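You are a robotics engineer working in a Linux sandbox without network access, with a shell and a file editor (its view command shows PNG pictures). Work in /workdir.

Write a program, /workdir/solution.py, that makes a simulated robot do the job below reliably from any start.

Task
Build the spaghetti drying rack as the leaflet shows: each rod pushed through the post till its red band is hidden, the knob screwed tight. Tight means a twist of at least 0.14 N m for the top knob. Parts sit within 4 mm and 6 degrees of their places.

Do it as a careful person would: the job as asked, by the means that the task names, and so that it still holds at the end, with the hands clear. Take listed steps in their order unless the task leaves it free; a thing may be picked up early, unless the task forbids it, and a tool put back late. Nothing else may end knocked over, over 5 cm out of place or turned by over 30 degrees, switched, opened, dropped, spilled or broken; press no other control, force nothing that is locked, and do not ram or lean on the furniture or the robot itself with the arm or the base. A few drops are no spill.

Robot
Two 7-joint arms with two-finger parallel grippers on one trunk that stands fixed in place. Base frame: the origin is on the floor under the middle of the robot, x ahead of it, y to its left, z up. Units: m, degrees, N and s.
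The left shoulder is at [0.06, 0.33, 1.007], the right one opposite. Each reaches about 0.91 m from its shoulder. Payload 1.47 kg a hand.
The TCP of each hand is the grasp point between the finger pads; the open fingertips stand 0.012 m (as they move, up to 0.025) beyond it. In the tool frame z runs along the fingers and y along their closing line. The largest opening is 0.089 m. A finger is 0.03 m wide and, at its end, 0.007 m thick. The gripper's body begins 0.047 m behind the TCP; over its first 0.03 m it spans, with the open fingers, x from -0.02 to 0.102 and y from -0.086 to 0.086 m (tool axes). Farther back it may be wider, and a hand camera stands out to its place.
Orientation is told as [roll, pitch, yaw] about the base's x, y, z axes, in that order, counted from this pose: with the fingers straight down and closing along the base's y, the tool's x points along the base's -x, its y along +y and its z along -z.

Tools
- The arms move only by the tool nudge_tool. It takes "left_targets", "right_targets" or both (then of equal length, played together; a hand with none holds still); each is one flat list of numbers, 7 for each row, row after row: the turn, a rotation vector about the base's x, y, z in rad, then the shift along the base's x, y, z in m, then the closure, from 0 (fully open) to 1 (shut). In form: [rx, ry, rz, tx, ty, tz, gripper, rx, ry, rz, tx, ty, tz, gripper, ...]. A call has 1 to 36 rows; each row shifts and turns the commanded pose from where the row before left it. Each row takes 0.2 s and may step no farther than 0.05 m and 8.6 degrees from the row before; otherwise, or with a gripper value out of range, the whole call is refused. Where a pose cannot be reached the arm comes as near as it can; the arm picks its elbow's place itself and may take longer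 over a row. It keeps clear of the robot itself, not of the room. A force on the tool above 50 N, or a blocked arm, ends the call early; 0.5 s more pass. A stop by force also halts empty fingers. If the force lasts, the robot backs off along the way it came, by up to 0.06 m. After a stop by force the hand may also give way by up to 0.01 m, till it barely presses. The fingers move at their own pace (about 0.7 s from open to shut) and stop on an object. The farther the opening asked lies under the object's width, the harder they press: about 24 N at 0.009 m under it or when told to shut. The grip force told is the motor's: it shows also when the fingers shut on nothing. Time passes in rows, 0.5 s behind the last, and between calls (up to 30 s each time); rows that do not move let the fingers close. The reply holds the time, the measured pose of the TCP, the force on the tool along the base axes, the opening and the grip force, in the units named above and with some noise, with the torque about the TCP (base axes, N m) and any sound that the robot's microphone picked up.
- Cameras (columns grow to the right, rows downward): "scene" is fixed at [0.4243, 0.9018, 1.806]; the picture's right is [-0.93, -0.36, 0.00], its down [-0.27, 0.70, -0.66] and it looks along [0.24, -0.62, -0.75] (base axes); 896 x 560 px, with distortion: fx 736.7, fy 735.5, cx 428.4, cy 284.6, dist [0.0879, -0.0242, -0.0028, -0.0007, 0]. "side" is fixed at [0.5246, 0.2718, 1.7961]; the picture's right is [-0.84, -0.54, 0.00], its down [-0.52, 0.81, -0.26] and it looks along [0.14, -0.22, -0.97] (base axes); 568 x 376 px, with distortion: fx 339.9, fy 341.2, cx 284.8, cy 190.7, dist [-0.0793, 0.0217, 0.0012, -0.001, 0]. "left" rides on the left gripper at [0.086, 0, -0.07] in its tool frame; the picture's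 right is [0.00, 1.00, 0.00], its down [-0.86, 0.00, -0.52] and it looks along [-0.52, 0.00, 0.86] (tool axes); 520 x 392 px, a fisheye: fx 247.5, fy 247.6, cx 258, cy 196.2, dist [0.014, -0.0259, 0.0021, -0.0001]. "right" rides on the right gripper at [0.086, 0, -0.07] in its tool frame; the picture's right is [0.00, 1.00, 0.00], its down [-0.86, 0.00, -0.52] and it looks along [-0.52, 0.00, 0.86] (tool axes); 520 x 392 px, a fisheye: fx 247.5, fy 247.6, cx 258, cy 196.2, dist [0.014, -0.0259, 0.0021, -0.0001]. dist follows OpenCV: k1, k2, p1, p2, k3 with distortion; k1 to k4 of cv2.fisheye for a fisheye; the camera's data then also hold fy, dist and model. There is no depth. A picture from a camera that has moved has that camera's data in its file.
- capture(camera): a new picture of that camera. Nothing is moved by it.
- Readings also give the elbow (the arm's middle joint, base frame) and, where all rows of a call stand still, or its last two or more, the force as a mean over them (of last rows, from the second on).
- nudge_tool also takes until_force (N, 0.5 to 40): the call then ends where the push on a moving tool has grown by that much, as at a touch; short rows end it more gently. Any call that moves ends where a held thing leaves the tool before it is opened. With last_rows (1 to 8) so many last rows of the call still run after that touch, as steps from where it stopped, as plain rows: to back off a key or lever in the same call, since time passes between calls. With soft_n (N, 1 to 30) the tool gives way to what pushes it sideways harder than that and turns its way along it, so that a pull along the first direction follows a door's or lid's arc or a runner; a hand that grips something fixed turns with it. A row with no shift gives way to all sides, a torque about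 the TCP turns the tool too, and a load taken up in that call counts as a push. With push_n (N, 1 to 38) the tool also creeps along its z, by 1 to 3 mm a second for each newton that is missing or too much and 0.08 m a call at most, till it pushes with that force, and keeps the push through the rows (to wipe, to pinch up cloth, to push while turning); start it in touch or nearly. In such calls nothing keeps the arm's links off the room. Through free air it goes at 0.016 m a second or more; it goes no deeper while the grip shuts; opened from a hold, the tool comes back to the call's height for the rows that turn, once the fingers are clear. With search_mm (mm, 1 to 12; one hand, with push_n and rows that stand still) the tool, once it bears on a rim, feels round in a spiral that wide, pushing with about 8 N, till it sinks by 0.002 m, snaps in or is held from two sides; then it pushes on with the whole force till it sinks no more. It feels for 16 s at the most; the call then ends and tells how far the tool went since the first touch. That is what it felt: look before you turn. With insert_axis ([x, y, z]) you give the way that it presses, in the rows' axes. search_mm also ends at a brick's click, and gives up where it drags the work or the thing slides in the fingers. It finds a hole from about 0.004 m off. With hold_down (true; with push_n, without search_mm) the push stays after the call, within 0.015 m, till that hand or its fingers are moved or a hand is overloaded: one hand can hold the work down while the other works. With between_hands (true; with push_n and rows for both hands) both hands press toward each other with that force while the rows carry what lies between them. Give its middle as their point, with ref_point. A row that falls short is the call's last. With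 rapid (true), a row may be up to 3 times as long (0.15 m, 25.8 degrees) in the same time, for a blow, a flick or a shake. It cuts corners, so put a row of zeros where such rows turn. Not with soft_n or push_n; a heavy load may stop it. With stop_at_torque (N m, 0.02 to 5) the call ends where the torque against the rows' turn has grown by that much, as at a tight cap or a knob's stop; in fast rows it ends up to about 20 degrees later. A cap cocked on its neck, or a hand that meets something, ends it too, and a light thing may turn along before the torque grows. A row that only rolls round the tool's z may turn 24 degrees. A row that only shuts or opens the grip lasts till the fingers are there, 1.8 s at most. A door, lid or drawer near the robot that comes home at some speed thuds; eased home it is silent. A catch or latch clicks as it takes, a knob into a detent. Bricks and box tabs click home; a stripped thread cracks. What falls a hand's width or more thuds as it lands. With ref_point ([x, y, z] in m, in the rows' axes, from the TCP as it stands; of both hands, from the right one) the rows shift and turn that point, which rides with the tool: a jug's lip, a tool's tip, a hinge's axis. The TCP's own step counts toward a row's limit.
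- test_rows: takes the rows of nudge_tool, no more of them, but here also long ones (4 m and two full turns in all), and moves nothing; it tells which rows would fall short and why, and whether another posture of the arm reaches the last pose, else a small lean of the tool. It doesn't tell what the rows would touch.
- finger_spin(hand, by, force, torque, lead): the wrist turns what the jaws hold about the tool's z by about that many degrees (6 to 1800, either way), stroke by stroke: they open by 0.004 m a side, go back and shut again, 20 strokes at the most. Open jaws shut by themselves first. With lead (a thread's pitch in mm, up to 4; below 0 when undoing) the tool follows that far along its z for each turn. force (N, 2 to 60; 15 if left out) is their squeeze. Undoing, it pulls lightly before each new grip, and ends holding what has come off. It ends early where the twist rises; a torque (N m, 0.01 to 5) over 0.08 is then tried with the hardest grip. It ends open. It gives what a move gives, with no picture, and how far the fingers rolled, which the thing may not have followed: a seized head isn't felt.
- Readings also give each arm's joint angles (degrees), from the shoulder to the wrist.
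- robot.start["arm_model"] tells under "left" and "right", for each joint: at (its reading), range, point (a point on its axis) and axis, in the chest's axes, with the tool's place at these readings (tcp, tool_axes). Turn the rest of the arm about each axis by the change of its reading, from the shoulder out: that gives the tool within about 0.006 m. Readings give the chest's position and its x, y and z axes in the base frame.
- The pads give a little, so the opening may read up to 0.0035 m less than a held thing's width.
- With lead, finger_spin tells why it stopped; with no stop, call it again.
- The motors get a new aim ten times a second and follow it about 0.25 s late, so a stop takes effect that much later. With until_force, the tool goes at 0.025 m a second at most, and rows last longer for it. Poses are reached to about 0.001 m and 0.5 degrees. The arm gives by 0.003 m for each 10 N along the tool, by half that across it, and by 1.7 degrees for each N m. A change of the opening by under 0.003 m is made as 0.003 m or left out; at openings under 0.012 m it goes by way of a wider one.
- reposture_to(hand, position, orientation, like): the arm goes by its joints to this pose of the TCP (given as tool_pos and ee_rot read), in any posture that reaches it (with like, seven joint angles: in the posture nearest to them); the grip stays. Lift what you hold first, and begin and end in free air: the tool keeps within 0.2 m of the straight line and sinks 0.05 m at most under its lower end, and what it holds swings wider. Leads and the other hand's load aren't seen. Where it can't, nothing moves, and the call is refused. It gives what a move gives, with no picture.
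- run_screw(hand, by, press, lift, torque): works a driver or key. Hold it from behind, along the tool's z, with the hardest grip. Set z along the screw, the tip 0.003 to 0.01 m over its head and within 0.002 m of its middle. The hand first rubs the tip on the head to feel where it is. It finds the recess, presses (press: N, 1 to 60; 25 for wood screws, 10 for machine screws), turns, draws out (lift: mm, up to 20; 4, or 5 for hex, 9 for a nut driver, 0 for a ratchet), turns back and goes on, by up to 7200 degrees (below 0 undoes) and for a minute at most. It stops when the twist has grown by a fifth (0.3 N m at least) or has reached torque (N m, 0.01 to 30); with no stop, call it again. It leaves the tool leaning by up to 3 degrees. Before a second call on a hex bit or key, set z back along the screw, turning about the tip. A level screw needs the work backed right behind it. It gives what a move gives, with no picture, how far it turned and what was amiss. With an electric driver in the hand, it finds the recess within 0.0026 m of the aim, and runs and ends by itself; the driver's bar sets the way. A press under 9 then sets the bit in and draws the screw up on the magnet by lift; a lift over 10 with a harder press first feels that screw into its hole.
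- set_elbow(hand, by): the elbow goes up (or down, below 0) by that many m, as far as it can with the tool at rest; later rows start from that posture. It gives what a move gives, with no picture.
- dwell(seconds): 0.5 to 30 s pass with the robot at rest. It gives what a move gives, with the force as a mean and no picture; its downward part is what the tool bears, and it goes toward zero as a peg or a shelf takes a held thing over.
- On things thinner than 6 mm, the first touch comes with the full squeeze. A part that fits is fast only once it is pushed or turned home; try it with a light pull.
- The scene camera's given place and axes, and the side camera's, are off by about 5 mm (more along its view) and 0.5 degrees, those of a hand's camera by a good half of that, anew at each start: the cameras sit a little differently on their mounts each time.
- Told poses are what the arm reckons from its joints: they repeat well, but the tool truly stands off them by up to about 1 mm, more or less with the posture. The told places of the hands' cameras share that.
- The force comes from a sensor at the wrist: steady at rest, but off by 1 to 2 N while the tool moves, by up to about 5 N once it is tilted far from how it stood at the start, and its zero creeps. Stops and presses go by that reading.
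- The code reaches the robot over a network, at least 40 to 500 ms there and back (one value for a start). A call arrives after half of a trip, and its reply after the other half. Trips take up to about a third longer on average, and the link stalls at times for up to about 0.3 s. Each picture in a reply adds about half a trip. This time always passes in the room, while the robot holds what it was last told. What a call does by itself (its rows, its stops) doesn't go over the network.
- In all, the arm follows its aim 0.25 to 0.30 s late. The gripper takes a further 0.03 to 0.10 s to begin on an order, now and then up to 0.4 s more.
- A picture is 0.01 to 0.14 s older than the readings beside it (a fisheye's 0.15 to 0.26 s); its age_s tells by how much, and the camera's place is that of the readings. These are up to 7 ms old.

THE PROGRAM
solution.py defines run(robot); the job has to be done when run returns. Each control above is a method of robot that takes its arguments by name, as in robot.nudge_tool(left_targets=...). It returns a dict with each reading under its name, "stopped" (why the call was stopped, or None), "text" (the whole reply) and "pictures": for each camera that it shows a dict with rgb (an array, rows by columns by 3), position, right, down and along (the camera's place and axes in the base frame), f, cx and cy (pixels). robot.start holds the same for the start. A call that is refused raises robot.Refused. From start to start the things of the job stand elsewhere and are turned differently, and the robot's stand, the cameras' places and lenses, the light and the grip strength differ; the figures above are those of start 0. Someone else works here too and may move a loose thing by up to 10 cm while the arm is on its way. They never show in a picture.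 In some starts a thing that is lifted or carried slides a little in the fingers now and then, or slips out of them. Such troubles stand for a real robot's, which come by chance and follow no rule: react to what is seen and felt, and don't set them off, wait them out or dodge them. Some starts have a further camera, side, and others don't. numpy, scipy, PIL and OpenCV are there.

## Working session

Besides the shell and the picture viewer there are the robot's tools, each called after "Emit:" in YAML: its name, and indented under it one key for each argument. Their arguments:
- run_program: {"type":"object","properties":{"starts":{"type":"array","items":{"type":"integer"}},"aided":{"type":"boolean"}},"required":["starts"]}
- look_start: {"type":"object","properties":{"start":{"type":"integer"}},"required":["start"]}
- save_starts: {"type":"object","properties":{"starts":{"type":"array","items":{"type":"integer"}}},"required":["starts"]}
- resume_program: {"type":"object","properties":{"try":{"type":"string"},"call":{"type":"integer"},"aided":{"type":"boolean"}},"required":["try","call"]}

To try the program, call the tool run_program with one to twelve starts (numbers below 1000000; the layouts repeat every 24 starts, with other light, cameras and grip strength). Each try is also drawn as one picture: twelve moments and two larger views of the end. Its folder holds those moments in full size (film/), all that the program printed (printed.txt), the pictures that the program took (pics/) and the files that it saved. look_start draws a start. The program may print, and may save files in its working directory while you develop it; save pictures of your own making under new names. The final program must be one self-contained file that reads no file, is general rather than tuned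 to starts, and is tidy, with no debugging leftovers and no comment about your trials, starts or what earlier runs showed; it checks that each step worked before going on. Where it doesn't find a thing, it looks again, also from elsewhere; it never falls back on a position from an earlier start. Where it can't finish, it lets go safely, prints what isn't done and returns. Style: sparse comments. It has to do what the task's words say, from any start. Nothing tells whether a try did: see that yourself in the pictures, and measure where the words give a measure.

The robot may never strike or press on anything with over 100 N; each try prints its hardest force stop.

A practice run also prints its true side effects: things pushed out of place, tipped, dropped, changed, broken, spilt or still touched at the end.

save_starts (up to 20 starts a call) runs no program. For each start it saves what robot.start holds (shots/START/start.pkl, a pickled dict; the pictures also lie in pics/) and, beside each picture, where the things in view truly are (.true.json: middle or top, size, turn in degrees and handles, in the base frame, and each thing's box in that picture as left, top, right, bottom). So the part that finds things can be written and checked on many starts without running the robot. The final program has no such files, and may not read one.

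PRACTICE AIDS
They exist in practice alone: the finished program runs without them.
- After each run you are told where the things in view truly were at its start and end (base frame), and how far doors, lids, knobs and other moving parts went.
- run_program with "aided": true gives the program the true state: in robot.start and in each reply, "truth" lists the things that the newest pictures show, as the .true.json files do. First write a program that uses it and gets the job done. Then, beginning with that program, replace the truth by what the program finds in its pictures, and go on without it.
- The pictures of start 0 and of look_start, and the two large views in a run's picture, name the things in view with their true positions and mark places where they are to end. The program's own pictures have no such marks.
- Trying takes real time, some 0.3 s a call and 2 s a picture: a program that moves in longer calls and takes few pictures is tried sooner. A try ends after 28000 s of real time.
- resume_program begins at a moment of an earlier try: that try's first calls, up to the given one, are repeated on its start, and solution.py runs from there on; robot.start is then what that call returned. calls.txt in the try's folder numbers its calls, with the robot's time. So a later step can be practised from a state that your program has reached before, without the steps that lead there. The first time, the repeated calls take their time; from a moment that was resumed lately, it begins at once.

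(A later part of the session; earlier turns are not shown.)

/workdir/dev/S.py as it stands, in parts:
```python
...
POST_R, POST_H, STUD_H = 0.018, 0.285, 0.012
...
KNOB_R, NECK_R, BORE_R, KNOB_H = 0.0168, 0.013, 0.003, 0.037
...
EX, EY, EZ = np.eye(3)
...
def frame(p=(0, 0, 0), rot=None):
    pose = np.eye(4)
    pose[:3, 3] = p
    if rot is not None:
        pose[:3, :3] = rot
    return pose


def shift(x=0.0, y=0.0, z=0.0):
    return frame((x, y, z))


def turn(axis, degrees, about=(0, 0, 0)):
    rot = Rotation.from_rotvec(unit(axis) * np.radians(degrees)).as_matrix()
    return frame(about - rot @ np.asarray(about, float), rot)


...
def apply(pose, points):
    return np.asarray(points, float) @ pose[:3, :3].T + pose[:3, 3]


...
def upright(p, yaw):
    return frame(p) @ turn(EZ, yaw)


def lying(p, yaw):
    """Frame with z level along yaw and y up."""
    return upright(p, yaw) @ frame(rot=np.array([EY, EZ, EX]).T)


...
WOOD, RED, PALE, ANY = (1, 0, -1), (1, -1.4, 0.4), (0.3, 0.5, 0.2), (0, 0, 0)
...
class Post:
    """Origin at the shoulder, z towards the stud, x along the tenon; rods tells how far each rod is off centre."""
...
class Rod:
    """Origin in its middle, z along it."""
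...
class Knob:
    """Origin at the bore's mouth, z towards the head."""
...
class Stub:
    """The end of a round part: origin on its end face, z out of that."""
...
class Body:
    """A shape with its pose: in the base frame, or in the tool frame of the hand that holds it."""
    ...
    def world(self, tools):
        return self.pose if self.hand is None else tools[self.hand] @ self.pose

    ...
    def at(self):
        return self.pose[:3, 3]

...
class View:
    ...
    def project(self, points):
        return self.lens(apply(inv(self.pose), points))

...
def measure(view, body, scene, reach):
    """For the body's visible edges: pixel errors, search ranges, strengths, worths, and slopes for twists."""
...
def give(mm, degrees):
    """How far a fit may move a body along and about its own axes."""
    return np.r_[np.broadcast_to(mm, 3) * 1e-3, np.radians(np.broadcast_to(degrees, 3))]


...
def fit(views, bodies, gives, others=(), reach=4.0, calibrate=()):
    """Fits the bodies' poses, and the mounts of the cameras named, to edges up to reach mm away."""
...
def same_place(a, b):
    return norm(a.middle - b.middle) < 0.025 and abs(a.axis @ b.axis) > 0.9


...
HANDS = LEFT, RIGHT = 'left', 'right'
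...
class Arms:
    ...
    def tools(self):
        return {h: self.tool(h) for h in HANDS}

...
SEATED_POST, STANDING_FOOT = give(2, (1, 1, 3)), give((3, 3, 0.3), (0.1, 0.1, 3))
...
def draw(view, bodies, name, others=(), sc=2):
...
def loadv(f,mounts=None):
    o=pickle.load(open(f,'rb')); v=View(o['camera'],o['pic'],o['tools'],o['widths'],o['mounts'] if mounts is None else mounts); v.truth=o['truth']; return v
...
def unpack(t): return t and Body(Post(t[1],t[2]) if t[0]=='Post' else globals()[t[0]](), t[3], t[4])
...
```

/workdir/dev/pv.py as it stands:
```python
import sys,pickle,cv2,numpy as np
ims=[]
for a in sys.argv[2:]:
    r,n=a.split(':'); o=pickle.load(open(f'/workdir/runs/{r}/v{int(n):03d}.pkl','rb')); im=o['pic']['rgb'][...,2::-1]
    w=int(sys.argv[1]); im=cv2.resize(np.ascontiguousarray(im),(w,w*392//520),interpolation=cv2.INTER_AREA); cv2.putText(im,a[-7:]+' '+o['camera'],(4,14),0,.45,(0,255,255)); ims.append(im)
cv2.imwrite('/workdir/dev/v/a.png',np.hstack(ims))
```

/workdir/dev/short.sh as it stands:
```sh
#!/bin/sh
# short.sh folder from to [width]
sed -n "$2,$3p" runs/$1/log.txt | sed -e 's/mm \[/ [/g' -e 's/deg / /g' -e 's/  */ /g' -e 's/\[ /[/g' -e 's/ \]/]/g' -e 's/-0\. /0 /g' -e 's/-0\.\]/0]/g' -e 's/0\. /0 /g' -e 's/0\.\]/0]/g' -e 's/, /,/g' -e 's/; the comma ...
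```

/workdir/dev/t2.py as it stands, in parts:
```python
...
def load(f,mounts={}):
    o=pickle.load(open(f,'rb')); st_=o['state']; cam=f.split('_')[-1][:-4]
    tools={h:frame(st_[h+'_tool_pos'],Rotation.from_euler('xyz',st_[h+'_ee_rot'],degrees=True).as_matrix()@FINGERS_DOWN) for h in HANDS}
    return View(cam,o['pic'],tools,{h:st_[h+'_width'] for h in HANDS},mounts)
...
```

View /workdir/dev/v/a.png

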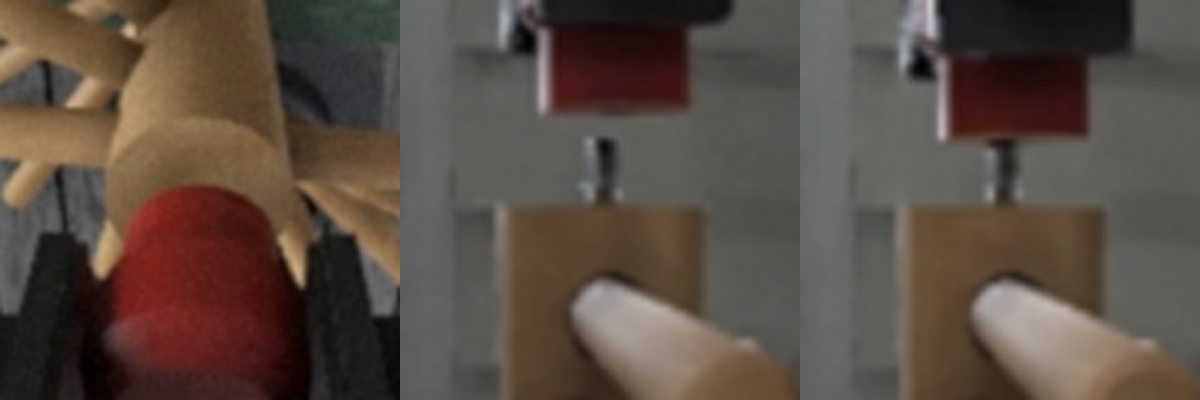

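```bash
cd /workdir/dev; grep -n "^WOOD\|^RED\|ANY" ../src/b_shapes.py | head -3; grep -n "def flanks" -A14 ../src/b_shapes.py; cat > y6.py <<'E'
from S import *
import S
v=loadv('../runs/030_start132/v157.pkl'); ims=[]
post=Body(Post([0]*9,True),upright((0.593,0.053,0.766),7))
for dx in (0.594,0.596):
    knob=Body(Knob(),frame((dx,0.053,1.089-.0185-.001)))
    top = Body(Stub(POST_R, 0.04, WOOD), post.pose @ shift(z=POST_H)); neck = Body(Stub(NECK_R, 0.013, RED), knob.pose @ turn(EX, 180))
    fit([v], [top, neck], [give(2, 0.3)] * 2, [post,knob], reach=3)
    print(top.at,neck.at,top.score,neck.score)
    for b in (top,neck):
        o,r,s,w,*_=measure(v,b,[top,neck,post,knob],1.0); print(len(o),np.round(o,1),np.round(s,1),w.mean())
    im=draw(v,[top,neck],None,[post,knob],sc=8); c=(v.project(top.at[None])[0]*8).astype(int); ims.append(im[c[1]-250:c[1]+200,c[0]-225:c[0]+225])
cv2.imwrite('v/a.png',np.hstack(ims))
E
python3 y6.py
```

```text
5:WOOD, RED, PALE, ANY = (1, 0, -1), (1, -1.4, 0.4), (0.3, 0.5, 0.2), (0, 0, 0)
13:def corner_edge(points, tangents, n1, n2, eye, colour=WOOD, crease=ANY):
211:                          outline(points, tangents, radial, ANY, np.minimum(end, side) > 0.17)])
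39:def flanks(r, heights, eye, colour=WOOD):
40-    half = np.degrees(np.arccos(min(r / max(norm(eye[:2]), 1e-9), 1)))
41-    sides = [bearing(azimuth(eye) + s * half) for s in (-1, 1)]
42-    keep = np.full(len(heights), half > 30)
43-    return np.vstack([outline(r * side + np.outer(heights, EZ), EZ, side, colour, keep) for side in sides])
44-
45-
46-def mortise(x, y, z, eye):
47-    dark = dict(colour=PALE, crease=PALE)
48-    edges = []
49-    for s in (-1, 1):
50-        edges.append(straight_edge((s * x, -y, z), (s * x, y, z), EZ, -s * EX, eye, 8, **dark))
51-        edges.append(straight_edge((-x, s * y, z), (x, s * y, z), EZ, -s * EY, eye, 8, **dark))
52-    return np.vstack(edges)
53-
[0.5927 0.0525 1.0525] [0.5951 0.0527 1.0697] 0.942052023020148 0.7342837121464347
41 [ 0.1  0.1 -0.  -0.2 -0.2  0.   0.6  0.3 -0.2 -0.3  0.3  0.3  0.3  0.3  0.3  0.2 -0.   0.2  0.2  0.1  0.2  0.2  0.2  0.6  0.4 -0.1  0.   0.   0.1  0.1  0.1  0.9 -0.1
  0.9  0.  -0.1 -0.2  0.   0.1  0.   0. ] [1.  1.  1.  1.  1.  1.  1.  1.  0.8 0.7 1.  1.  1.  1.  1.  1.  1.  1.  1.  1.  1.  1.  1.  1.  0.5 1.  1.  1.  1.  1.  1.  1.  1.  1.  1.  1.  1.  1.  1.  1.  1. ] 0.9634146341463414
50 [-0.  -0.  -0.  -0.   0.   0.   0.1  0.1  0.1  0.1  0.1  0.1  0.1  0.1  0.2 -2.3 -2.2 -2.2 -2.2 -0.  -0.  -0.  -0.  -0.  -0.  -0.  -2.1 -2.1 -2.1 -2.1 -0.3 -0.3  0.2
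  0.   0.   0.   0.   0.   0.1  0.1  0.2  0.1  0.  -0.   0.   0.  -0.6 -0.8 -0.7 -0.7] [1. 1. 1. 1. 1. 1. 1. 1. 1. 1. 1. 1. 1. 1. 1. 1. 1. 1. 1. 1. 1. 1. 1. 1. 1. 1. 1. 1. 1. 1. 1. 1. 1. 1. 1. 1. 1. 1. 1. 1. 1. 1. 1. 1. 1. 1. 1. 1. 1. 1.] 1.0
[0.5927 0.0525 1.0525] [0.5952 0.0531 1.0697] 0.942052023020148 0.7396686666980287
41 [ 0.1  0.1 -0.  -0.2 -0.2  0.   0.6  0.3 -0.2 -0.3  0.3  0.3  0.3  0.3  0.3  0.2 -0.   0.2  0.2  0.1  0.2  0.2  0.2  0.6  0.4 -0.1  0.   0.   0.1  0.1  0.1  0.9 -0.1
  0.9  0.  -0.1 -0.2  0.   0.1  0.   0. ] [1.  1.  1.  1.  1.  1.  1.  1.  0.8 0.7 1.  1.  1.  1.  1.  1.  1.  1.  1.  1.  1.  1.  1.  1.  0.5 1.  1.  1.  1.  1.  1.  1.  1.  1.  1.  1.  1.  1.  1.  1.  1. ] 0.9634146341463414
50 [-0.1 -0.1 -0.1 -0.1 -0.  -0.   0.   0.   0.   0.   0.   0.   0.1  0.1  0.2 -2.2 -2.2 -2.1 -2.1 -2.1  0.1  0.1  0.1 -2.  -2.  -2.  -2.  -2.  -2.  -2.  -0.3 -0.3  0.2
  0.   0.   0.1  0.   0.   0.1  0.1  0.2  0.1  0.  -0.   0.   0.  -0.6 -0.8 -0.7 -0.7] [1. 1. 1. 1. 1. 1. 1. 1. 1. 1. 1. 1. 1. 1. 1. 1. 1. 1. 1. 1. 1. 1. 1. 1. 1. 1. 1. 1. 1. 1. 1. 1. 1. 1. 1. 1. 1. 1. 1. 1. 1. 1. 1. 1. 1. 1. 1. 1. 1. 1.] 1.0
```

View /workdir/dev/v/a.png

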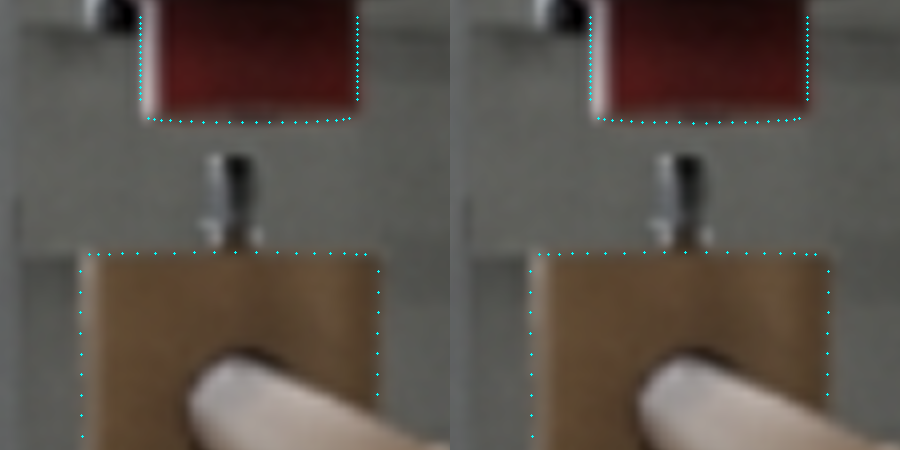

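```bash
cd /workdir/dev; cat > y6.py <<'E'
from S import *
import S
St=pickle.load(open('../runs/030_start132/s1038.pkl','rb')); base,post,_=[unpack(t) for t in St['rack']]
vl=loadv('../runs/030_start132/v156.pkl'); v=loadv('../runs/030_start132/v157.pkl'); ims=[]
for _ in range(3): fit([vl,v],[base,post],[STANDING_FOOT,SEATED_POST],[],3)
print(apply(post.pose,POST_H*EZ))
for dx in (0.596,0.597):
    knob=Body(Knob(),inv(v.tools[LEFT])@frame((dx,0.054,1.089-.0185-.001)),LEFT)
    top = Body(Stub(POST_R, 0.04, WOOD), post.pose @ shift(z=POST_H)); neck = Body(Stub(NECK_R, 0.013, RED), knob.world(v.tools) @ turn(EX, 180))
    fit([v], [top, neck], [give(2, 0.3)] * 2, [base,post,knob], reach=3)
    print(top.at,neck.at,top.score,neck.score)
    im=draw(v,[top,neck],None,[post,knob],sc=8); c=(v.project(top.at[None])[0]*8).astype(int); ims.append(im[c[1]-250:c[1]+200,c[0]-225:c[0]+225])
cv2.imwrite('v/a.png',np.hstack(ims))
E
python3 y6.py
```

```text
[0.5941 0.0537 1.0524]
[0.5952 0.0536 1.0524] [0.5954 0.0538 1.0697] 0.8318437685253351 0.818078203740201
[0.5952 0.0536 1.0524] [0.5957 0.0542 1.0698] 0.8318437685253351 0.637756689651264
```

```bash
cd /workdir; sh dev/short.sh 030_start136 1 76 150 | grep -v "feel left 22\|feel left 36"; grep "offs" runs/030_start136/log.txt | cut -c1-170
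```

```text
STEP finding the parts 0.0 call 0
 repose right True [-53,-15,8,111,2,83,134] [39,-49,-33,151,-41,34,23]
 repose left True [102,-31,-73,116,-30,76,-140] [38,-51,-37,151,-42,35,18]
 repose left True [-156,7,155,74,-174,-71,167] [-41,-40,19,115,36,67,-35]
 knob_at 0.77 mid [0.552 0.288 0.766] axis [0.02 -0.01 1.]
 knob_at 0.50 mid [0.683 -0.225 0.762] axis [-0.07 1. -0.02]
 knob_at 0.49 mid [0.68 -0.315 0.759] axis [0.1 0.89 -0.45]
STEP the lower foot 67.7 call 22
 site [0.602 0.114 0.7377] room 0.1649535
 knob_at 0.75 mid [0.551 0.288 0.765] axis [-0.04 0 1.]
 v12 refit knob 0.77 [-2.2 -0.4 -0.3] [0 0 0] err [-2,1,-2]
 v13 refit knob 0.73 [0 -0.1 0.1] [0 0 0] err [-2,1,-2]
 feel left 30 went 30.6 False F[0.4 0 -0.1]
 v14 hold knob 0.84 moved [-0.6 -0.6 0.9] [-0.1 -0.8 0] err [-2,1,-2] w0.0336
 v15 hold knob 0.86 moved [-0.2 0.3 0.4] [-0.1 0 0] err [-2,1,-3] w0.0336
 feel left 14 went 8.2 True F[0.2 -0.1 0.1]
 knob_at 0.78 mid [0.551 0.511 0.757] axis [-0.03 -0.01 1.]
 v18 refit lower foot 0.97 [0.8 0.1 0.2] [0 0.2 -0.3] err [0,2,-2]
 v19 refit lower foot 0.92 [0 0.1 -0.1] [0 -0.1 0] err [-1,2,-2]
 feel left 30 went 30.1 False F[-0.1 0.1 -0.1]
 v20 hold lower foot 0.89 moved [0.4 -0.7 0.2] [0.1 0.2 0.3] err [0,2,-2] w0.046
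 v21 hold lower foot 0.95 moved [0.9 0.7 -0.1] [0 -0.1 0.1] err [0,0,-2] w0.046
 feel left 14 went 7.8 True F[0 -0.1 -2.]
STEP the upper foot 170.7 call 64
 v23 refit upper foot 0.99 [-2.2 -0.5 -0.3] [0 0 -0.1] err [-1,1,-2]
 v24 refit upper foot 0.98 [-0.2 -0.3 0] [0 0.2 0] err [-1,1,-2]
 feel left 30 went 29.8 False F[0.2 0 0.2]
 v25 hold upper foot 0.98 moved [0 0.1 0] [0 0 0.1] err [-1,0,-3] w0.046
 v26 rack 0.91 [-1.6 -1.4 0] [0 0 0.2] err [0,1,-2]; 
 v27 hold upper foot 0.95 moved [-0.5 -0.6 0.1] [0 0.3 0] err [-1,1,-2] w0.046
 v27 rack 0.93 [0.2 0.1 -0.1] [0 0 0] err [0,1,-2]; 
STEP the post 200.4 call 84
 v29 refit post 0.91 [-0.5 0.3 -2.] [0.1 0 -0.1] err [-2,1,-1]
 v30 refit post 0.89 [0 0.2 0] [-0.1 0 0.3] err [-2,1,-1]
 feel left 30 went 29.7 False F[0 0.1 0.2]
 v31 hold post 0.82 moved [-0.5 -0.7 0.5] [0.3 0.1 -0.1] err [-3,1,-2] w0.0356
 v33 rack 0.86 [-0.5 -1.8 -0.4] [0 0 0] err [-2,3,-2]; 
 v35 hold post 0.60 moved [-0.7 -0.5 0.4] [0.1 -0.3 0] err [2,-1,-3] w0.0356
 v35 rack 0.91 [-0.3 -0.1 -0.3] [-0.1 0 0] err [-2,4,-3]; 
 feel left 34 went 3.0 True F[0.7 -0.9 -0.2]
 v37 hold post 0.62 moved [0.2 -0.2 0.1] [0.3 -0.7 -0.1] err [3,-1,-3] w0.0356
 v37 rack 0.93 [0 0 -0.2] [-0.1 0 0] err [-2,4,-3]; 
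 feel left 34 went 2.3 True F[0.7 -1. 0]
 v39 hold post 0.60 moved [-0.3 0.1 -0.3] [0.3 -0.8 0.1] err [2,0,-3] w0.0356
 v39 rack 0.94 [0 0 -0.1] [0 0 0] err [-2,4,-3]; 
 feel left 34 went 2.0 True F[0.5 -1. 0]
 v41 hold post 0.63 moved [0.2 0.1 0.3] [0.3 -0.1 0] err [3,-1,-3] w0.0356
 v41 rack 0.94 [0 0 0] [0 0 0] err [-2,4,-3]; 
 feel left 34 went 2.3 True F[0.5 -0.7 -0.1]
 v43 hold post 0.62 moved [-0.1 0.1 0] [0.4 -0.4 0] err [2,0,-3] w0.0356
 v43 rack 0.94 [0 0 0] [0 0 0] err [-2,4,-3]; 
 feel left 34 went 2.0 True F[0.6 -0.9 -0.1]
 v45 hold post 0.60 moved [0 -0.1 0] [0.3 -0.6 0] err [2,-1,-3] w0.0356
 v45 rack 0.95 [0 0 0] [0 0 0] err [-2,4,-3]; 
 feel left 34 went 2.3 True F[0.4 -0.9 0.2]
 v47 hold post 0.62 moved [-0.1 -0.1 0] [0.3 -0.6 0] err [3,-1,-3] w0.0356
 v47 rack 0.95 [0 0 0] [0 0 0] err [-2,3,-3]; 
 feel left 34 went 2.0 True F[0.7 -0.8 0.2]
 v49 hold post 0.60 moved [-0.3 -0.3 0] [0.1 -0.5 0.1] err [3,-1,-3] w0.0356
 v49 rack 0.95 [0 0 0] [0 0 0] err [-2,3,-3]; 
 feel left 34 went 1.9 True F[0.4 -1.1 -0.1]
 v51 hold post 0.59 moved [0.3 0.3 -0.1] [0.4 -0.9 0] err [2,-1,-3] w0.0356
 v51 rack 0.95 [0 0 0] [0 0 0] err [-2,3,-3]; 
 feel left 34 went 2.5 True F[0.6 -0.6 -0.1]
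 v53 hold post 0.60 moved [0.1 -0.3 0.1] [0.3 -0.7 0] err [3,-1,-3] w0.0356
 v53 rack 0.94 [0 0 0] [0 0 0] err [-2,3,-3]; 
 feel left 34 went 1.8 True F[0.6 -0.8 0]
Trouble with the post: the post does not go in.
 repose right True [99,-28,-52,78,135,-79,-153] [31,-40,-17,117,-16,59,7]
 feel left 78 went 40.4 True F[-0.7 -0.3 -0.4]
 feel left 60 went 60.2 False F[-0.4 0 0.5]
 v56 rack 0.93 [-0.7 2.3 0.3] [0 0 0] err [0,2,-3]; 
 v58 survey [('fee',0.93,[0,2,-3]),('kno',0.83,[2,2,0]),('pos',0.85,[-1,1,-2])] rods 9
STEP the post 397.1 call 216
 v59 refit post 0.92 [-0.3 -0.1 -1.6] [-0.1 -0.2 -0.4] err [-3,1,-2]
  offs [-0.8 -1.  -0.2 -0.3 -0.1  1.   0.4  0.9 -0. ] true [-0.0, -0.8, -0.0, -0.0, -0.1, -0.2, -0.2, -0.3, -0.2]
  offs [-4.7 -4.7 -4.  -2.8 -1.9  0.   0.2  1.2  3.6] true [0.0, -0.7, -0.7, -0.4, -1.9, -1.3, -1.4, -1.3, -1.7]
  offs [ 5.2  4.2  5.5  0.5 -2.5 -2.8 -3.9 -3.3 -6.4] true [4.2, 3.7, 5.7, 1.6, -1.7, -1.0, -1.1, -0.9, -3.5]
  offs [ 0.8  1.9  2.2  1.8 -0.7  3.4  1.7  0.1  0. ] true [-0.7, 0.1, 0.8, 1.7, -1.2, 2.1, 3.6, 2.6, 3.6]
  offs [-1.9 -0.2  1.5  2.9  0.9 -1.2  3.3  2.6  2.4] true [-0.7, 0.1, 0.7, 1.7, -1.3, -1.2, 3.5, 2.5, 3.7]
  offs [-1.1 -0.5  0.   1.1 -0.8 -1.5  3.2  2.6  3.1] true [-1.0, -0.0, 0.8, 1.9, -0.9, -0.8, 3.8, 2.4, 3.1]
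  offs [-0.2  0.2  0.5  1.4 -1.1 -2.1 -0.8 -1.7 -1. ] true [-0.9, 0.1, 0.8, 1.7, -1.4, -1.5, -0.7, -0.6, -0.3]
```

```bash
cd /workdir/dev; cat c1.py; cat > y7.py <<'E'
from S import *
import sys,glob
def T(v,n): return [t for t in v.truth if t['name']==n and 'centre' in t]
def bodies(v):
    out=[]
    for n,k in (('lower foot',LowerFoot),('upper foot',UpperFoot)):
        for t in T(v,n): out.append(Body(k(),upright(np.array(t['centre'])-.014*EZ,t['yaw'])))
    for t in T(v,'drying rod'): out.append(Body(Rod(),lying(np.array(t['centre']),t['yaw'])))
    return out
for d in sys.argv[1:]:
    L=open(f'../runs/{d}/log.txt').read()
    m=loadv(f'../runs/{d}/v020.pkl').mounts
    print(d,*[f"{h[0]} {np.round(m[h][:3]*1e3,1)} {np.round(np.degrees(m[h][3:]),2)}" for h in HANDS])
    vs=[loadv(f'../runs/{d}/v{n:03d}.pkl',m) for n in range(1,10)]; vs=[v for v in vs if v.camera!='scene']
    B=bodies(vs[0])+bodies(vs[1]); B=[b for i,b in enumerate(B) if not any(same_place(a,b) for a in B[:i])]
    for r in (6,3): fit(vs,B,[give(.3,.5)]*len(B),reach=r,calibrate=HANDS)
    print('      true  ',*[f"{h[0]} {np.round(m[h][:3]*1e3,1)} {np.round(np.degrees(m[h][3:]),2)}" for h in HANDS],[v.camera[0] for v in vs].count('l'),[v.camera[0] for v in vs].count('r'))
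E
python3 y7.py 030_start136 030_start132 030_start133 030_start134 030_start142 029_start121 029_start125
```

```text
from S import *
import sys
def calib(run,show=False):
    m={c:np.zeros(6) for c in ('left','right','scene')}
    V=[loadv(f'../runs/{run}/v{i:03d}.pkl',m) for i in range(1,10)]
    T=[t for v in V for t in v.truth]
    class R: pass
    J=Job.__new__(Job); J.loose=[]; J.built=[]; J.mounts=m
    views,scene=V[:2],V[2]
    def rep(t): print(t,*[f"{h} {np.round(m[h][:3]*1e3,1)} {np.round(np.degrees(m[h][3:]),2)}" for h in HANDS],[(b.shape.name[:3],round(b.score,2),terr(b,T,None)) for b in J.loose if b.shape.name!='rod'],'rods',len(J.parts(Rod)),np.round([b.score for b in J.parts(Rod)],1),np.abs([terr(b,T,None) for b in J.parts(Rod)]).max(0))
    J.table=part_level(views+[scene])-FOOT_H; print('table',J.table)
    J.find_loose(views,[LowerFoot(),UpperFoot(),Post()]); rep('found')
    views=views+V[3:]
    for reach in (10,4):
        fit(views,J.loose,[3*resting_give(b) for b in J.loose],reach=reach,calibrate=HANDS); rep(f'fit{reach}')
    J.loose=[]; J.find_loose(views,[LowerFoot(),UpperFoot(),Post()]); rep('again')
    for reach in (3,3,3):
        fit(views,J.loose,[resting_give(b) for b in J.loose],reach=reach,calibrate=HANDS); rep('fit')
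    if show: cv2.imwrite('v/a.png',np.hstack([draw(v,J.loose,None,sc=1) for v in V[3:6]]))
    return J,V
if __name__=='__main__': calib(sys.argv[1],True)
030_start136 l [ 1.4 -0.3 -4.2] [-0.02 -0.08  0.13] r [2.7 0.6 5.9] [-0.62 -0.01  0.36]
      true   l [ 2.1 -0.8 -6.5] [-0.08 -0.02  0.06] r [5.  1.7 2.5] [-0.56 -0.02  0.38] 4 4
030_start132 l [ 1.7 -3.8 -1.8] [-0.09 -0.04  0.14] r [-2.2  1.   3.6] [-0.01  0.19  0.27]
      true   l [ 2.3 -3.8 -2.2] [-0.1  -0.07  0.11] r [-2.2  1.   3.4] [-0.01  0.21  0.25] 4 4
030_start133 l [ 0.9  1.1 -7.9] [-0.34  0.22 -0.2 ] r [-0.4 -0.2 -5.2] [-0.34  0.16 -0.11]
      true   l [ 1.   1.2 -7.6] [-0.34  0.21 -0.19] r [-0.3 -0.2 -4.6] [-0.34  0.14 -0.11] 4 4
030_start134 l [ 0.1  2.8 -0.4] [-0.15  0.18  0.15] r [ 3.2  2.6 -0.3] [-0.43  0.18  0.07]
      true   l [ 2.1  2.8 -2.2] [-0.2   0.05  0.09] r [ 3.4  2.7 -0.7] [-0.44  0.19  0.05] 4 4
030_start142 l [-1.2  0.3  3.6] [-0.42  0.51  0.29] r [0.7 1.6 3.3] [-0.13  0.12  0.26]
      true   l [ 0.  -0.2  2.5] [-0.49  0.41  0.23] r [0.7 1.6 3.2] [-0.11  0.14  0.27] 4 4
029_start121 l [-1.3 -1.1 -1.5] [ 0.12  0.31 -0.07] r [-1.7  2.5 -4.7] [-0.12  0.17 -0.31]
      true   l [-0.9 -0.8 -2.5] [ 0.14  0.22 -0.06] r [-1.8  2.4 -4.4] [-0.13  0.16 -0.27] 4 4
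029_start125 l [-0.4 -1.4  3.8] [-0.24  0.18  0.21] r [ 1.  -1.9  5.2] [-0.17 -0.09 -0.23]
      true   l [-0.4 -1.3  3.9] [-0.25  0.16  0.19] r [ 1.  -1.9  5.2] [-0.18 -0.09 -0.25] 4 4
```

```bash
cd /workdir; sh dev/short.sh 030_start136 343 395 170 | cut -c1-170
```

```text
 stud right [0.4 0.2 5.]
STEP tightening the knob 1294.3 call 745
 v214 rack 0.91 [3.9 -1.8 0] [0 0 0.7] err [1,0,-2]; 0.87 [0.2 -0.5 0.3] [-0.2 -0.1 0.7] err [-2,0,-2]; tilt 0.4
 feel right 28 went 28.6 False F[-1.9 0.6 0.3]
 feel right 60 went 60.3 False F[-2.1 0.4 0]
 v215 rack 0.97 [-1.9 0.5 0] [0 0 0] err [-1,1,-2]; 0.87 [0 0.1 0.1] [0 0 0] err [-2,0,-2]; tilt 0.4
 [call 756 finger_spin t1358.7] ['fingers rolled: 720.0','strokes: 5']
 [call 758 finger_spin t1411.2] ['fingers rolled: 720.0','strokes: 5']
 [call 760 finger_spin t1471.7] the twist at the wrist rose to the torque asked for ['fingers rolled: 671.0','strokes: 6','stopped: the twist at the wrist rose to the tor
 v217 rack 0.65 [-2. 4.6 0] [0 0 -0.5] err [-3,5,-2]; 0.53 [-1.3 0 1.9] [0 0.7 -0.5] err [-1,0,-1]; tilt 1.1
 stud right [0.4 -0.4 13.1]
STEP centring the rods up to rod 9 1484.0 call 767
 repose right True [-59,-12,42,77,-154,-72,156] [32,-40,-17,117,-16,59,7]
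 v220 rack 0.95 [2.8 -3.5 0] [0 0 0.2] err [0,2,-2]; 0.39 [2.8 -3.5 0] [0 0 0.2] err [2,-3,-1]; tilt 1.1
 v218 rods -4.7 -4.9 -4.0 -2.8 -1.9 0.0 1.8 2.4 3.6
 v220 rack 0.84 [1. 0.2 0] [0 0 0.1] err [1,2,-2]; 0.14 [1. 0.2 0] [0 0 0.1] err [3,-3,-1]; tilt 1.1
 v219 rods -5.3 -4.7 -4.3 -3.2 -2.3 -0.0 0.2 1.2 4.0
 v220 rack 0.92 [-1.7 -0.9 0] [0 0 0.1] err [-1,1,-2]; 0.12 [-1.7 -0.9 0] [0 0 0.1] err [1,-4,-1]; tilt 1.1
 v220 rods -4.6 -4.2 -3.6 -2.6 -1.7 0.1 0.1 1.1 1.4
 offs [-4.7 -4.7 -4. -2.8 -1.9 0 0.2 1.2 3.6] true [0.0,-0.7,-0.7,-0.4,-1.9,-1.3,-1.4,-1.3,-1.7]
 centre 1
 v221 rack 0.89 [2. -0.7 -0.1] [0 0 0] err [2,1,-2]; 0.60 [2.3 0.5 0] [0 0.1 0] err [3,-3,-1]; tilt 1.2
 v221 rods -4.9 -9.6 -5.6 -3.0 - - - - -
 feel left 40 went 40.0 False F[-0.8 -0.8 0.2]
 feel left 5 went 4.6 False F[-0.4 -0.4 0.2]
 centre 2
 v222 rack 0.88 [0.3 0.5 0] [0 0 0] err [2,1,-2]; 0.65 [1. 0.5 0] [0.1 0 0] err [4,-3,-1]; tilt 1.2
 v222 rods -0.4 -6.6 -7.0 -5.6 -3.4 0.6 - - -
 feel left 40 went 40.8 False F[-0.8 -0.7 0.6]
 feel left 5 went 4.4 False F[-0.8 -0.9 0.4]
 centre 3
 v223 rack 0.94 [-0.3 0.6 0] [0 0 -0.1] err [2,2,-2]; 0.77 [1.1 1.3 0] [0.1 0 -0.1] err [5,-2,-1]; tilt 1.2
 v223 rods 0.9 -1.2 - -7.9 -6.5 -3.3 0.2 - -
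 feel left 40 went 39.8 False F[-0.6 -0.9 1.]
 feel left 4 went 4.6 False F[-0.7 -1.3 1.]
 centre 4
 v224 rack 0.94 [-0.1 0 0] [0 0 0] err [1,2,-2]; 0.83 [0.7 1.9 0] [0.1 0 0] err [6,0,-1]; tilt 1.1
 v224 rods 2.3 -0.3 -0.2 -12.0 -5.1 -5.3 -3.8 1.2 -
 feel left 40 went 40.5 False F[-0.4 -0.9 1.]
 feel left 3 went 2.5 False F[-0.6 -1. 1.]
 centre 9
 v225 rack 0.74 [-3.1 2.4 0] [0 0 -0.1] err [-2,4,-2]; 0.31 [-3.1 2.4 -0.1] [0 0 -0.1] err [3,2,-1]; tilt 1.1
 v225 rods - 0.7 1.3 -2.3 -3.8 -3.2 -2.7 -1.4 -
 feel right 40 went 40.0 False F[-1.3 -0.6 -1.]
 feel right 4 went 3.3 False F[-1.6 -0.3 -0.9]
 v228 rack 0.93 [1.6 -2. 0] [0 0 0] err [0,2,-2]; 0.42 [-0.4 0.4 0] [-0.2 -0.3 0] err [2,3,-1]; tilt 0.8
 v226 rods 6.0 4.2 5.5 0.6 -2.6 -3.2 -3.3 -3.3 -6.8
 v228 rack 0.97 [1.2 -0.7 0] [0 0 0.1] err [1,1,-2]; 0.13 [1.2 -0.7 0] [0 0 0.1] err [3,2,-1]; tilt 0.8
 v227 rods 5.2 3.6 5.0 0.4 -2.5 -2.8 -4.3 -3.8 -6.1
 v228 rack 0.85 [-1.8 -0.3 0] [0 0 0] err [-1,1,-2]; 0.12 [-1.8 -0.3 0] [0 0 0] err [1,2,-1]; tilt 0.8
 v228 rods 5.2 4.3 6.1 0.5 -2.0 -2.5 -3.9 -2.2 -6.4
 offs [5.2 4.2 5.5 0.5 -2.5 -2.8 -3.9 -3.3 -6.4] true [4.2,3.7,5.7,1.6,-1.7,-1.0,-1.1,-0.9,-3.5]
 centre 1
```

```bash
cd /workdir; grep -n "site" runs/030_start139/log.txt runs/029_start128/log.txt; sh dev/short.sh 030_start139 218 262 140; cd dev; cat > y8.py <<'E'
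from S import *
import glob,sys
last=None
for f in sorted(glob.glob(f'../runs/{sys.argv[1]}/v*.pkl')):
    o=pickle.load(open(f,'rb')); T={t['name']:t for t in o['truth'] if 'centre' in t}
    if 'post board' in T:
        c=T['post board']['centre']
        if last is None or norm(np.subtract(c,last))>.0015: print(f[-8:],c,T['post board']['yaw'],[ (n,T[n]['centre'],T[n]['yaw']) for n in ('lower foot',) if n in T]); last=c
E
python3 y8.py 030_start139
```

```text
runs/030_start139/log.txt:8:  site [0.632  0.132  0.7398] room 0.144
runs/029_start128/log.txt:10:  site [0.614  0.084  0.7402] room 0.141
 v123 rack 0.92 [-0.6 1.1 0] [0 0 -0.1] err [1,0,-1]; 0.76 [-1. 0.5 0.5] [0 0.1 -1.7] err [0,1,-2]; tilt 0.5
 band 0
 repose right True [-80,-17,52,77,-142,-77,149] [-128,45,153,116,-32,64,18]
STEP rod 8 831.9 call 431
 v124 rack 0.93 [0.1 -0.2 0] [0 0 0] err [0,0,-1]; 0.89 [0.3 -0.1 -0.3] [0.1 -0.5 1.] err [0,0,-1]; tilt 0.1
 v125 rack 0.88 [0 0 0] [0 0 0.1] err [1,0,-1]; 0.83 [0 -0.1 -0.1] [0 0 0] err [0,0,-3]; tilt 0.1
 spin -27 lift 0.0 -> -16; hand 88
 v126 refit rod 0.95 [3. 0.2 -2.] [0 -0.6 0] err [0,0,0]
 v127 refit rod 0.95 [-0.1 0.8 -0.9] [0.1 0.1 0] err [-1,0,1]
 feel right 30 went 27.7 True F[0.3 -0.6 0.2]
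 v128 hold rod 0.91 moved [-0.1 -0.4 -0.2] [0 -0.1 0.1] err [-2,1,1] w0.0116
 v129 hold rod 0.96 moved [0.5 0.2 0.3] [0 0 0] err [0,-1,1] w0.0116
 v129 rack 0.94 [0.7 -2.1 0.1] [0 0 0] err [0,1,-1]; 0.75 [0.6 -0.4 0.1] [0.1 0 0.3] err [-1,0,-2]; tilt 0.2
 v130 hold rod 0.92 moved [0.4 0.1 0.2] [0.1 -0.2 -0.1] err [-1,0,1] w0.0116
 v130 rack 0.90 [0 -0.3 0] [0 0 -0.1] err [0,1,-1]; 0.71 [0.1 -0.1 0.2] [0 0 0] err [-1,0,-2]; tilt 0.2
 feel right 16 went 16.2 False F[-0.2 -0.9 -0.4]
 [call 458 nudge_tool t875.0] ['right hand out of reach,approached as far as the arm can: row 15 (row 15: the arm is stretched; short by 0.0
 feel right 120 went 67.2 True F[0 -0.9 -1.]
 [call 459 nudge_tool t876.2] ['right hand out of reach,approached as far as the arm can: row 3 (row 3: the arm is stretched; short by 0.005
 feel right 53 went 9.6 True F[0.1 -1.2 -0.5]
 v132 rack 0.85 [-0.2 0.6 0] [0 0 0] err [0,1,-1]; 0.75 [0 0 0] [-0.1 -0.2 -0.9] err [0,0,-2]; tilt 0.4
 v133 hold rod 0.91 moved [0 -0.1 0] [-0.2 -0.4 0.2] err [0,-1,1] w0.0116
 v133 rack 0.93 [0.2 0 0] [0 0 0] err [0,1,-1]; 0.73 [0.1 0 -0.1] [-0.1 0.2 0.5] err [-1,0,-2]; tilt 0.2
 feel right 16 went 16.4 False F[-0.2 -1.1 -1.1]
 [call 467 nudge_tool t890.8] ['right hand out of reach,approached as far as the arm can: row 18 (row 18: the arm is stretched; short by 0.0
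 feel right 120 went 85.1 True F[-0.1 -1.1 -0.4]
 [call 468 nudge_tool t891.8] ['right hand out of reach,approached as far as the arm can: row 2 (row 2: the arm is stretched; short by 0.005
 feel right 35 went 4.9 True F[0.3 -0.7 -0.6]
 v134 hold rod 0.85 moved [0.1 0.3 0.1] [-0.2 0.1 0.1] err [0,-1,0] w0.0116
 v134 rack 0.91 [0.3 -0.2 0] [0 0 0.2] err [0,1,-1]; 0.76 [0.2 -0.3 0.1] [0.1 -0.1 0.5] err [-1,0,-2]; tilt 0.3
 [call 470 nudge_tool t893.5] ['right hand out of reach,approached as far as the arm can: row 2 (row 2: the arm is stretched; short by 0.005
 feel right 47 went 4.0 True F[0.9 -1.7 -0.8]
 [call 471 nudge_tool t894.6] ['right hand out of reach,approached as far as the arm can: row 2 (row 2: the arm is stretched; short by 0.005
 feel right 43 went 1.7 True F[0.4 -6.7 1.9]
 [call 473 nudge_tool t896.9] ['right hand out of reach,approached as far as the arm can: row 2 (row 2: the arm is stretched; short by 0.005
 feel right 41 went 2.3 True F[0.8 -8.5 2.1]
 [call 475 nudge_tool t899.5] ['right hand out of reach,approached as far as the arm can: row 3 (row 3: the arm is stretched; short by 0.006
 feel right 39 went 5.9 True F[-0.8 -15.6 4.9]
 [call 478 nudge_tool t903.4] ['right hand out of reach,approached as far as the arm can: row 5 (row 5: the arm is stretched; short by 0.006
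Trouble with rod 8: the right hand did not arrive (out of reach).
 repose right True [-167,7,169,74,-175,-70,172] [-128,45,153,116,-31,64,18]
 feel left 60 went 59.9 False F[-0.2 0.2 0.1]
 v137 rack 0.95 [-1.6 -0.3 0.1] [0 0 -1.4] err [1,0,-1]; 0.81 [-1.8 -0.7 -1.] [-0.3 0.2 -0.7] err [1,-1,-2]; tilt 0.4
 band 0
 v137 survey [('fee',0.95,[1,0,-1]),('pos',0.81,[1,-1,-2]),('kno',0.71,[2,0,0])] rods 1
v001.pkl [0.75, 0.37, 0.751] -90.0 [('lower foot', [0.767, 0.123, 0.754], -97.0)]
v173.pkl [0.754, 0.383, 0.751] -94.0 [('lower foot', [0.651, 0.171, 0.754], 27.0)]
v184.pkl [0.756, 0.386, 0.751] -95.0 [('lower foot', [0.65, 0.169, 0.754], -5.0)]
```

```bash
cd /workdir/dev; cat > y9.py <<'E'
from S import *
import glob,sys
for d in sys.argv[1:]:
  last=None; out=[]
  for f in sorted(glob.glob(f'../runs/{d}/v*.pkl')):
    o=pickle.load(open(f,'rb')); T={t['name']:t for t in o['truth'] if 'centre' in t}
    if 'lower foot' in T and T['lower foot']['centre'][2]<.756:
        c=T['lower foot']['centre']
        if last is None or norm(np.subtract(c,last))>.004: out.append(f"{f[-7:-4]}:{c[0]},{c[1]},{T['lower foot']['yaw']:.0f}"); last=c
  print(d,*out)
E
python3 y9.py 030_start139 029_start128; cd ..; grep -n "spin\|STEP" runs/030_start139/log.txt | cut -c1-60 | tr '\n' ';' | cut -c1-1800;  cd dev; python3 pv.py 420 030_start139:125 030_start139:173
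```

```text
030_start139 001:0.767,0.123,-97 011:0.682,0.134,-97 018:0.631,0.133,-135 036:0.635,0.133,-164 070:0.639,0.133,132 079:0.641,0.139,117 082:0.642,0.135,103 115:0.646,0.139,41 161:0.65,0.148,25 170:0.651,0.171,27
029_start128 001:0.766,0.075,-89 028:0.615,0.084,45 064:0.616,0.088,-40 088:0.612,0.085,-108 119:0.608,0.087,-162
1:STEP finding the parts 0.0 call 0;7:STEP the lower foot 50.9 call 19;15:STEP the lower foot 104.7 call 33;22:STEP the upper foot 137.5 call 50;31:STEP the post 165.9 call 69;43:STEP rod 1 229.7 call 101;47:  spin -56 lift 0.0 -> -31; hand 60;50:  spin -42 lift 0.0 -> -26; hand 74;52:  spin -9 lift 0.0 -> -7; hand 65;71:STEP rod 2 322.6 call 151;74:  spin -30 lift 0.0 -> -20; hand 86;86:STEP rod 2 398.1 call 188;109:STEP rod 3 489.8 call 234;111:  spin -22 lift 0.0 -> -12; hand 61;114:  spin -18 lift 0.0 -> -14; hand 85;131:STEP rod 4 559.0 call 274;133:  spin -14 lift 0.0 -> -8; hand 71;135:  spin -6 lift 0.0 -> -5; hand 65;153:STEP rod 5 622.7 call 311;156:  spin -28 lift 0.0 -> -14; hand 88;158:  spin -8 lift 0.0 -> -6; hand 80;175:STEP rod 6 693.2 call 351;177:  spin -20 lift 0.0 -> -14; hand 60;180:  spin -14 lift 0.0 -> -6; hand 84;198:STEP rod 7 763.4 call 391;200:  spin -18 lift 0.0 -> -10; hand 66;203:  spin -16 lift 0.0 -> -8; hand 85;221:STEP rod 8 831.9 call 431;224:  spin -27 lift 0.0 -> -16; hand 88;263:STEP centring the rods up to rod 8 928.6 call 490;306:STEP centring the rods up to rod 8 1080.5 call 562;368:STEP rod 9 1324.5 call 682;372:  spin -34 lift 0.0 -> -2; hand 82;375:  spin -32 lift 0.005 -> -32; hand 84;377:  spin 7 lift 0.005 -> 8; hand 91;393:STEP centring the rods up to rod 9 1410.4 call 728;469:STEP centring the rods up to rod 9 1661.8 call 863;519:STEP the knob 1809.5 call 936;567:STEP tightening the knob 1886.2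 call 995;572:  [call 1006 finger_spin t1945.6]  ['fingers rolled: 720;573:  [call 1008 finger_spin t1997.3]  ['fingers rolled: 720;574:  [call 1010 finger_spin t2057.3] the twist at the wrist;578:STEP centring the rods up to rod 9 2067.8 call 1017;587:STEP None 2107.0 call 1031;
```

View /workdir/dev/v/a.png

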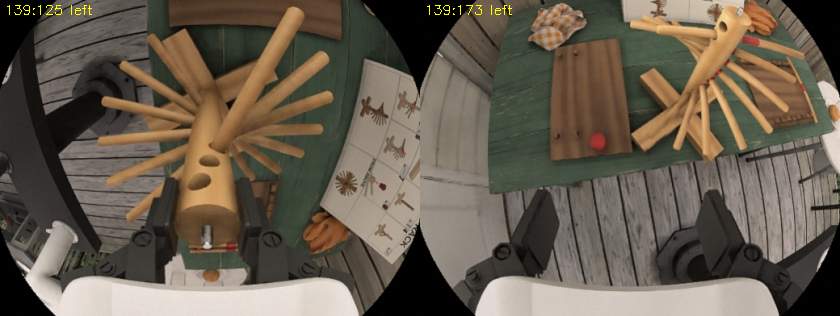

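```bash
cd /workdir; sh dev/short.sh 030_start139 263 368 165 | grep -v " rack \|repose"
```

```text
STEP centring the rods up to rod 8 928.6 call 490
 v138 rods -0.0 -1.4 -0.3 -1.1 -0.7 -0.3 -0.3 3.2
 v139 rods -0.1 -1.5 0.1 -0.2 -0.6 -0.5 -1.3 8.1
 v140 rods 0.1 -0.9 0.2 -0.2 -0.5 -0.4 -0.8 -5.9
 offs [0 -1.4 0.1 -0.2 -0.6 -0.4 -0.8 3.2] true [-0.0,-1.4,-0.0,-1.0,-1.0,-0.8,-1.5,39.3]
 centre 8
 v141 rods 0.2 -0.9 -0.4 -0.3 -0.9 -1.1 -2.0 25.0
 feel right 40 went 40.3 False F[-0.1 -0.7 -0.9]
 feel right 3 went 2.9 False F[-0.6 -2.8 2.1]
 v142 rods -0.5 -2.0 -0.8 -1.3 -1.4 -0.8 -1.0 4.4
 v143 rods -0.3 -2.0 -0.6 -1.3 -1.4 -0.8 -1.3 8.2
 v144 rods -0.1 -1.6 -0.2 -0.7 -0.9 -0.5 -0.9 -6.7
 offs [-0.3 -2. -0.6 -1.3 -1.4 -0.8 -1. 4.4] true [-0.1,-1.4,0.0,-1.0,-0.9,-0.7,-1.4,38.3]
 centre 8
 v145 rods 1.3 -1.1 -0.1 -0.7 -1.2 -1.4 -2.0 -
 feel right 40 went 39.9 False F[0.4 -1. -0.8]
 feel right 4 went 3.9 False F[-0.2 -3.1 2.2]
 feel right 1 went 1.4 False F[-0.2 -3.4 2.4]
 v146 rods -0.3 -1.8 -0.8 -1.4 -1.5 -1.0 -1.2 4.8
 v147 rods -0.3 -1.7 -0.7 -1.2 -1.4 -0.9 -1.5 8.4
 v148 rods -0.1 -1.6 -0.2 -0.9 -1.3 -0.6 -1.1 19.5
 offs [-0.3 -1.7 -0.7 -1.2 -1.4 -0.9 -1.2 8.4] true [-0.1,-1.4,0.0,-1.0,-0.9,-0.7,-1.3,38.3]
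 centre 8
 v149 rods -0.0 -1.5 -0.4 -1.3 -1.4 -0.6 -1.3 31.9
 feel left 40 went 40.9 False F[-0.2 0.6 -0.2]
Trouble with centring the rods up to rod 8: the fingers missed rod 8.
 feel left 60 went 61.0 False F[-0.1 0.4 -0.3]
 band 0
 v156 survey [('fee',0.96,[1,0,-1]),('pos',0.81,[1,0,-2]),('kno',0.77,[1,0,0])] rods 1
STEP centring the rods up to rod 8 1080.5 call 562
 v157 rods -0.4 -1.5 -0.4 -1.0 -1.0 -0.7 -0.9 38.6
 v158 rods 0.4 -1.0 0.3 -0.6 -0.9 -0.6 -1.4 38.4
 v159 rods 0.6 -0.7 0.6 -0.1 -0.5 -0.5 -1.3 38.5
 offs [0.4 -1. 0.3 -0.6 -0.9 -0.6 -1.3 38.5] true [0.0,-1.4,-0.0,-1.0,-1.0,-0.8,-1.4,38.3]
 centre 8
 v160 rods 0.1 -1.0 -0.0 -0.9 -1.3 -0.6 -1.2 46.1
 feel left 40 went 40.1 False F[-0.3 1. -0.2]
 feel left 38 went 37.2 False F[-0.3 -3.2 -0.6]
 feel left 1 went 1.7 False F[0.2 -3.1 -0.6]
 v161 rods - -1.3 -3.8 -6.2 -10.2 -16.6 -3.0 32.4
 v162 rods - -1.2 -3.6 -5.5 -9.4 -16.1 -2.9 32.8
 v163 rods 1.8 -1.3 -3.9 -6.3 -10.1 -16.7 -3.2 -6.2
 offs [1.8 -1.3 -3.8 -6.2 -10.1 -16.6 -3. 32.4] true [0.9,0.2,-0.0,-0.2,-3.8,-9.3,3.7,38.9]
 centre 3
 v164 rods -1.0 3.4 -2.9 -2.5 -6.5 -9.7 -1.9 -
 feel right 40 went 40.2 False F[-0.3 -0.7 -0.2]
 feel right 4 went 3.9 False F[0.1 -1.1 0.1]
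 feel right 60 went 58.9 False F[-0.4 -0.8 -0.1]
 centre 4
 v165 rods -0.4 -2.2 -0.0 - -9.9 -11.0 9.4 -
 feel left 40 went 40.3 False F[-0.1 -0.4 -0.3]
 feel left 6 went 6.3 False F[0.2 -0.2 0]
 centre 5
 v166 rods -0.2 -1.2 2.0 3.9 - -14.7 2.3 39.1
 feel left 40 went 40.7 False F[-0.2 -0.4 0.2]
 feel left 10 went 10.6 False F[0.1 -0.4 0.2]
 centre 6
 v167 rods 3.1 -0.5 2.6 4.3 4.6 - 2.6 37.8
 feel right 40 went 40.3 False F[0.2 -1.4 -0.5]
 feel right 17 went 17.3 False F[0.3 -1.1 -1.]
 feel right 1 went 1.3 False F[0.4 -1.1 -0.8]
 centre 7
 v168 rods 1.7 -0.2 2.9 4.7 5.8 4.8 - 37.5
 feel right 40 went 39.8 False F[0.3 -1. -0.8]
 feel right 3 went 2.7 False F[0.6 -1. -0.5]
 centre 8
 v169 rods 0.6 -0.1 2.6 4.8 5.5 5.6 4.9 29.4
 feel left 40 went 40.2 False F[0.1 0.5 0]
 feel left 32 went 32.5 False F[-0.5 -1.2 -0.4]
 offs [1.8 -1.3 0 0 0 0 0 0] true [-0.0,-0.0,3.2,6.2,7.4,6.8,5.8,39.5]
 band 0
 knob_at 0.79 mid [0.609 0.37 0.766] axis [-0.03 -0.02 1.]
 v179 survey [('fee',0.94,[1,0,-1]),('pos',0.85,[2,-1,-2]),('kno',0.79,[1,0,0])] rods 1
STEP rod 9 1324.5 call 682
```

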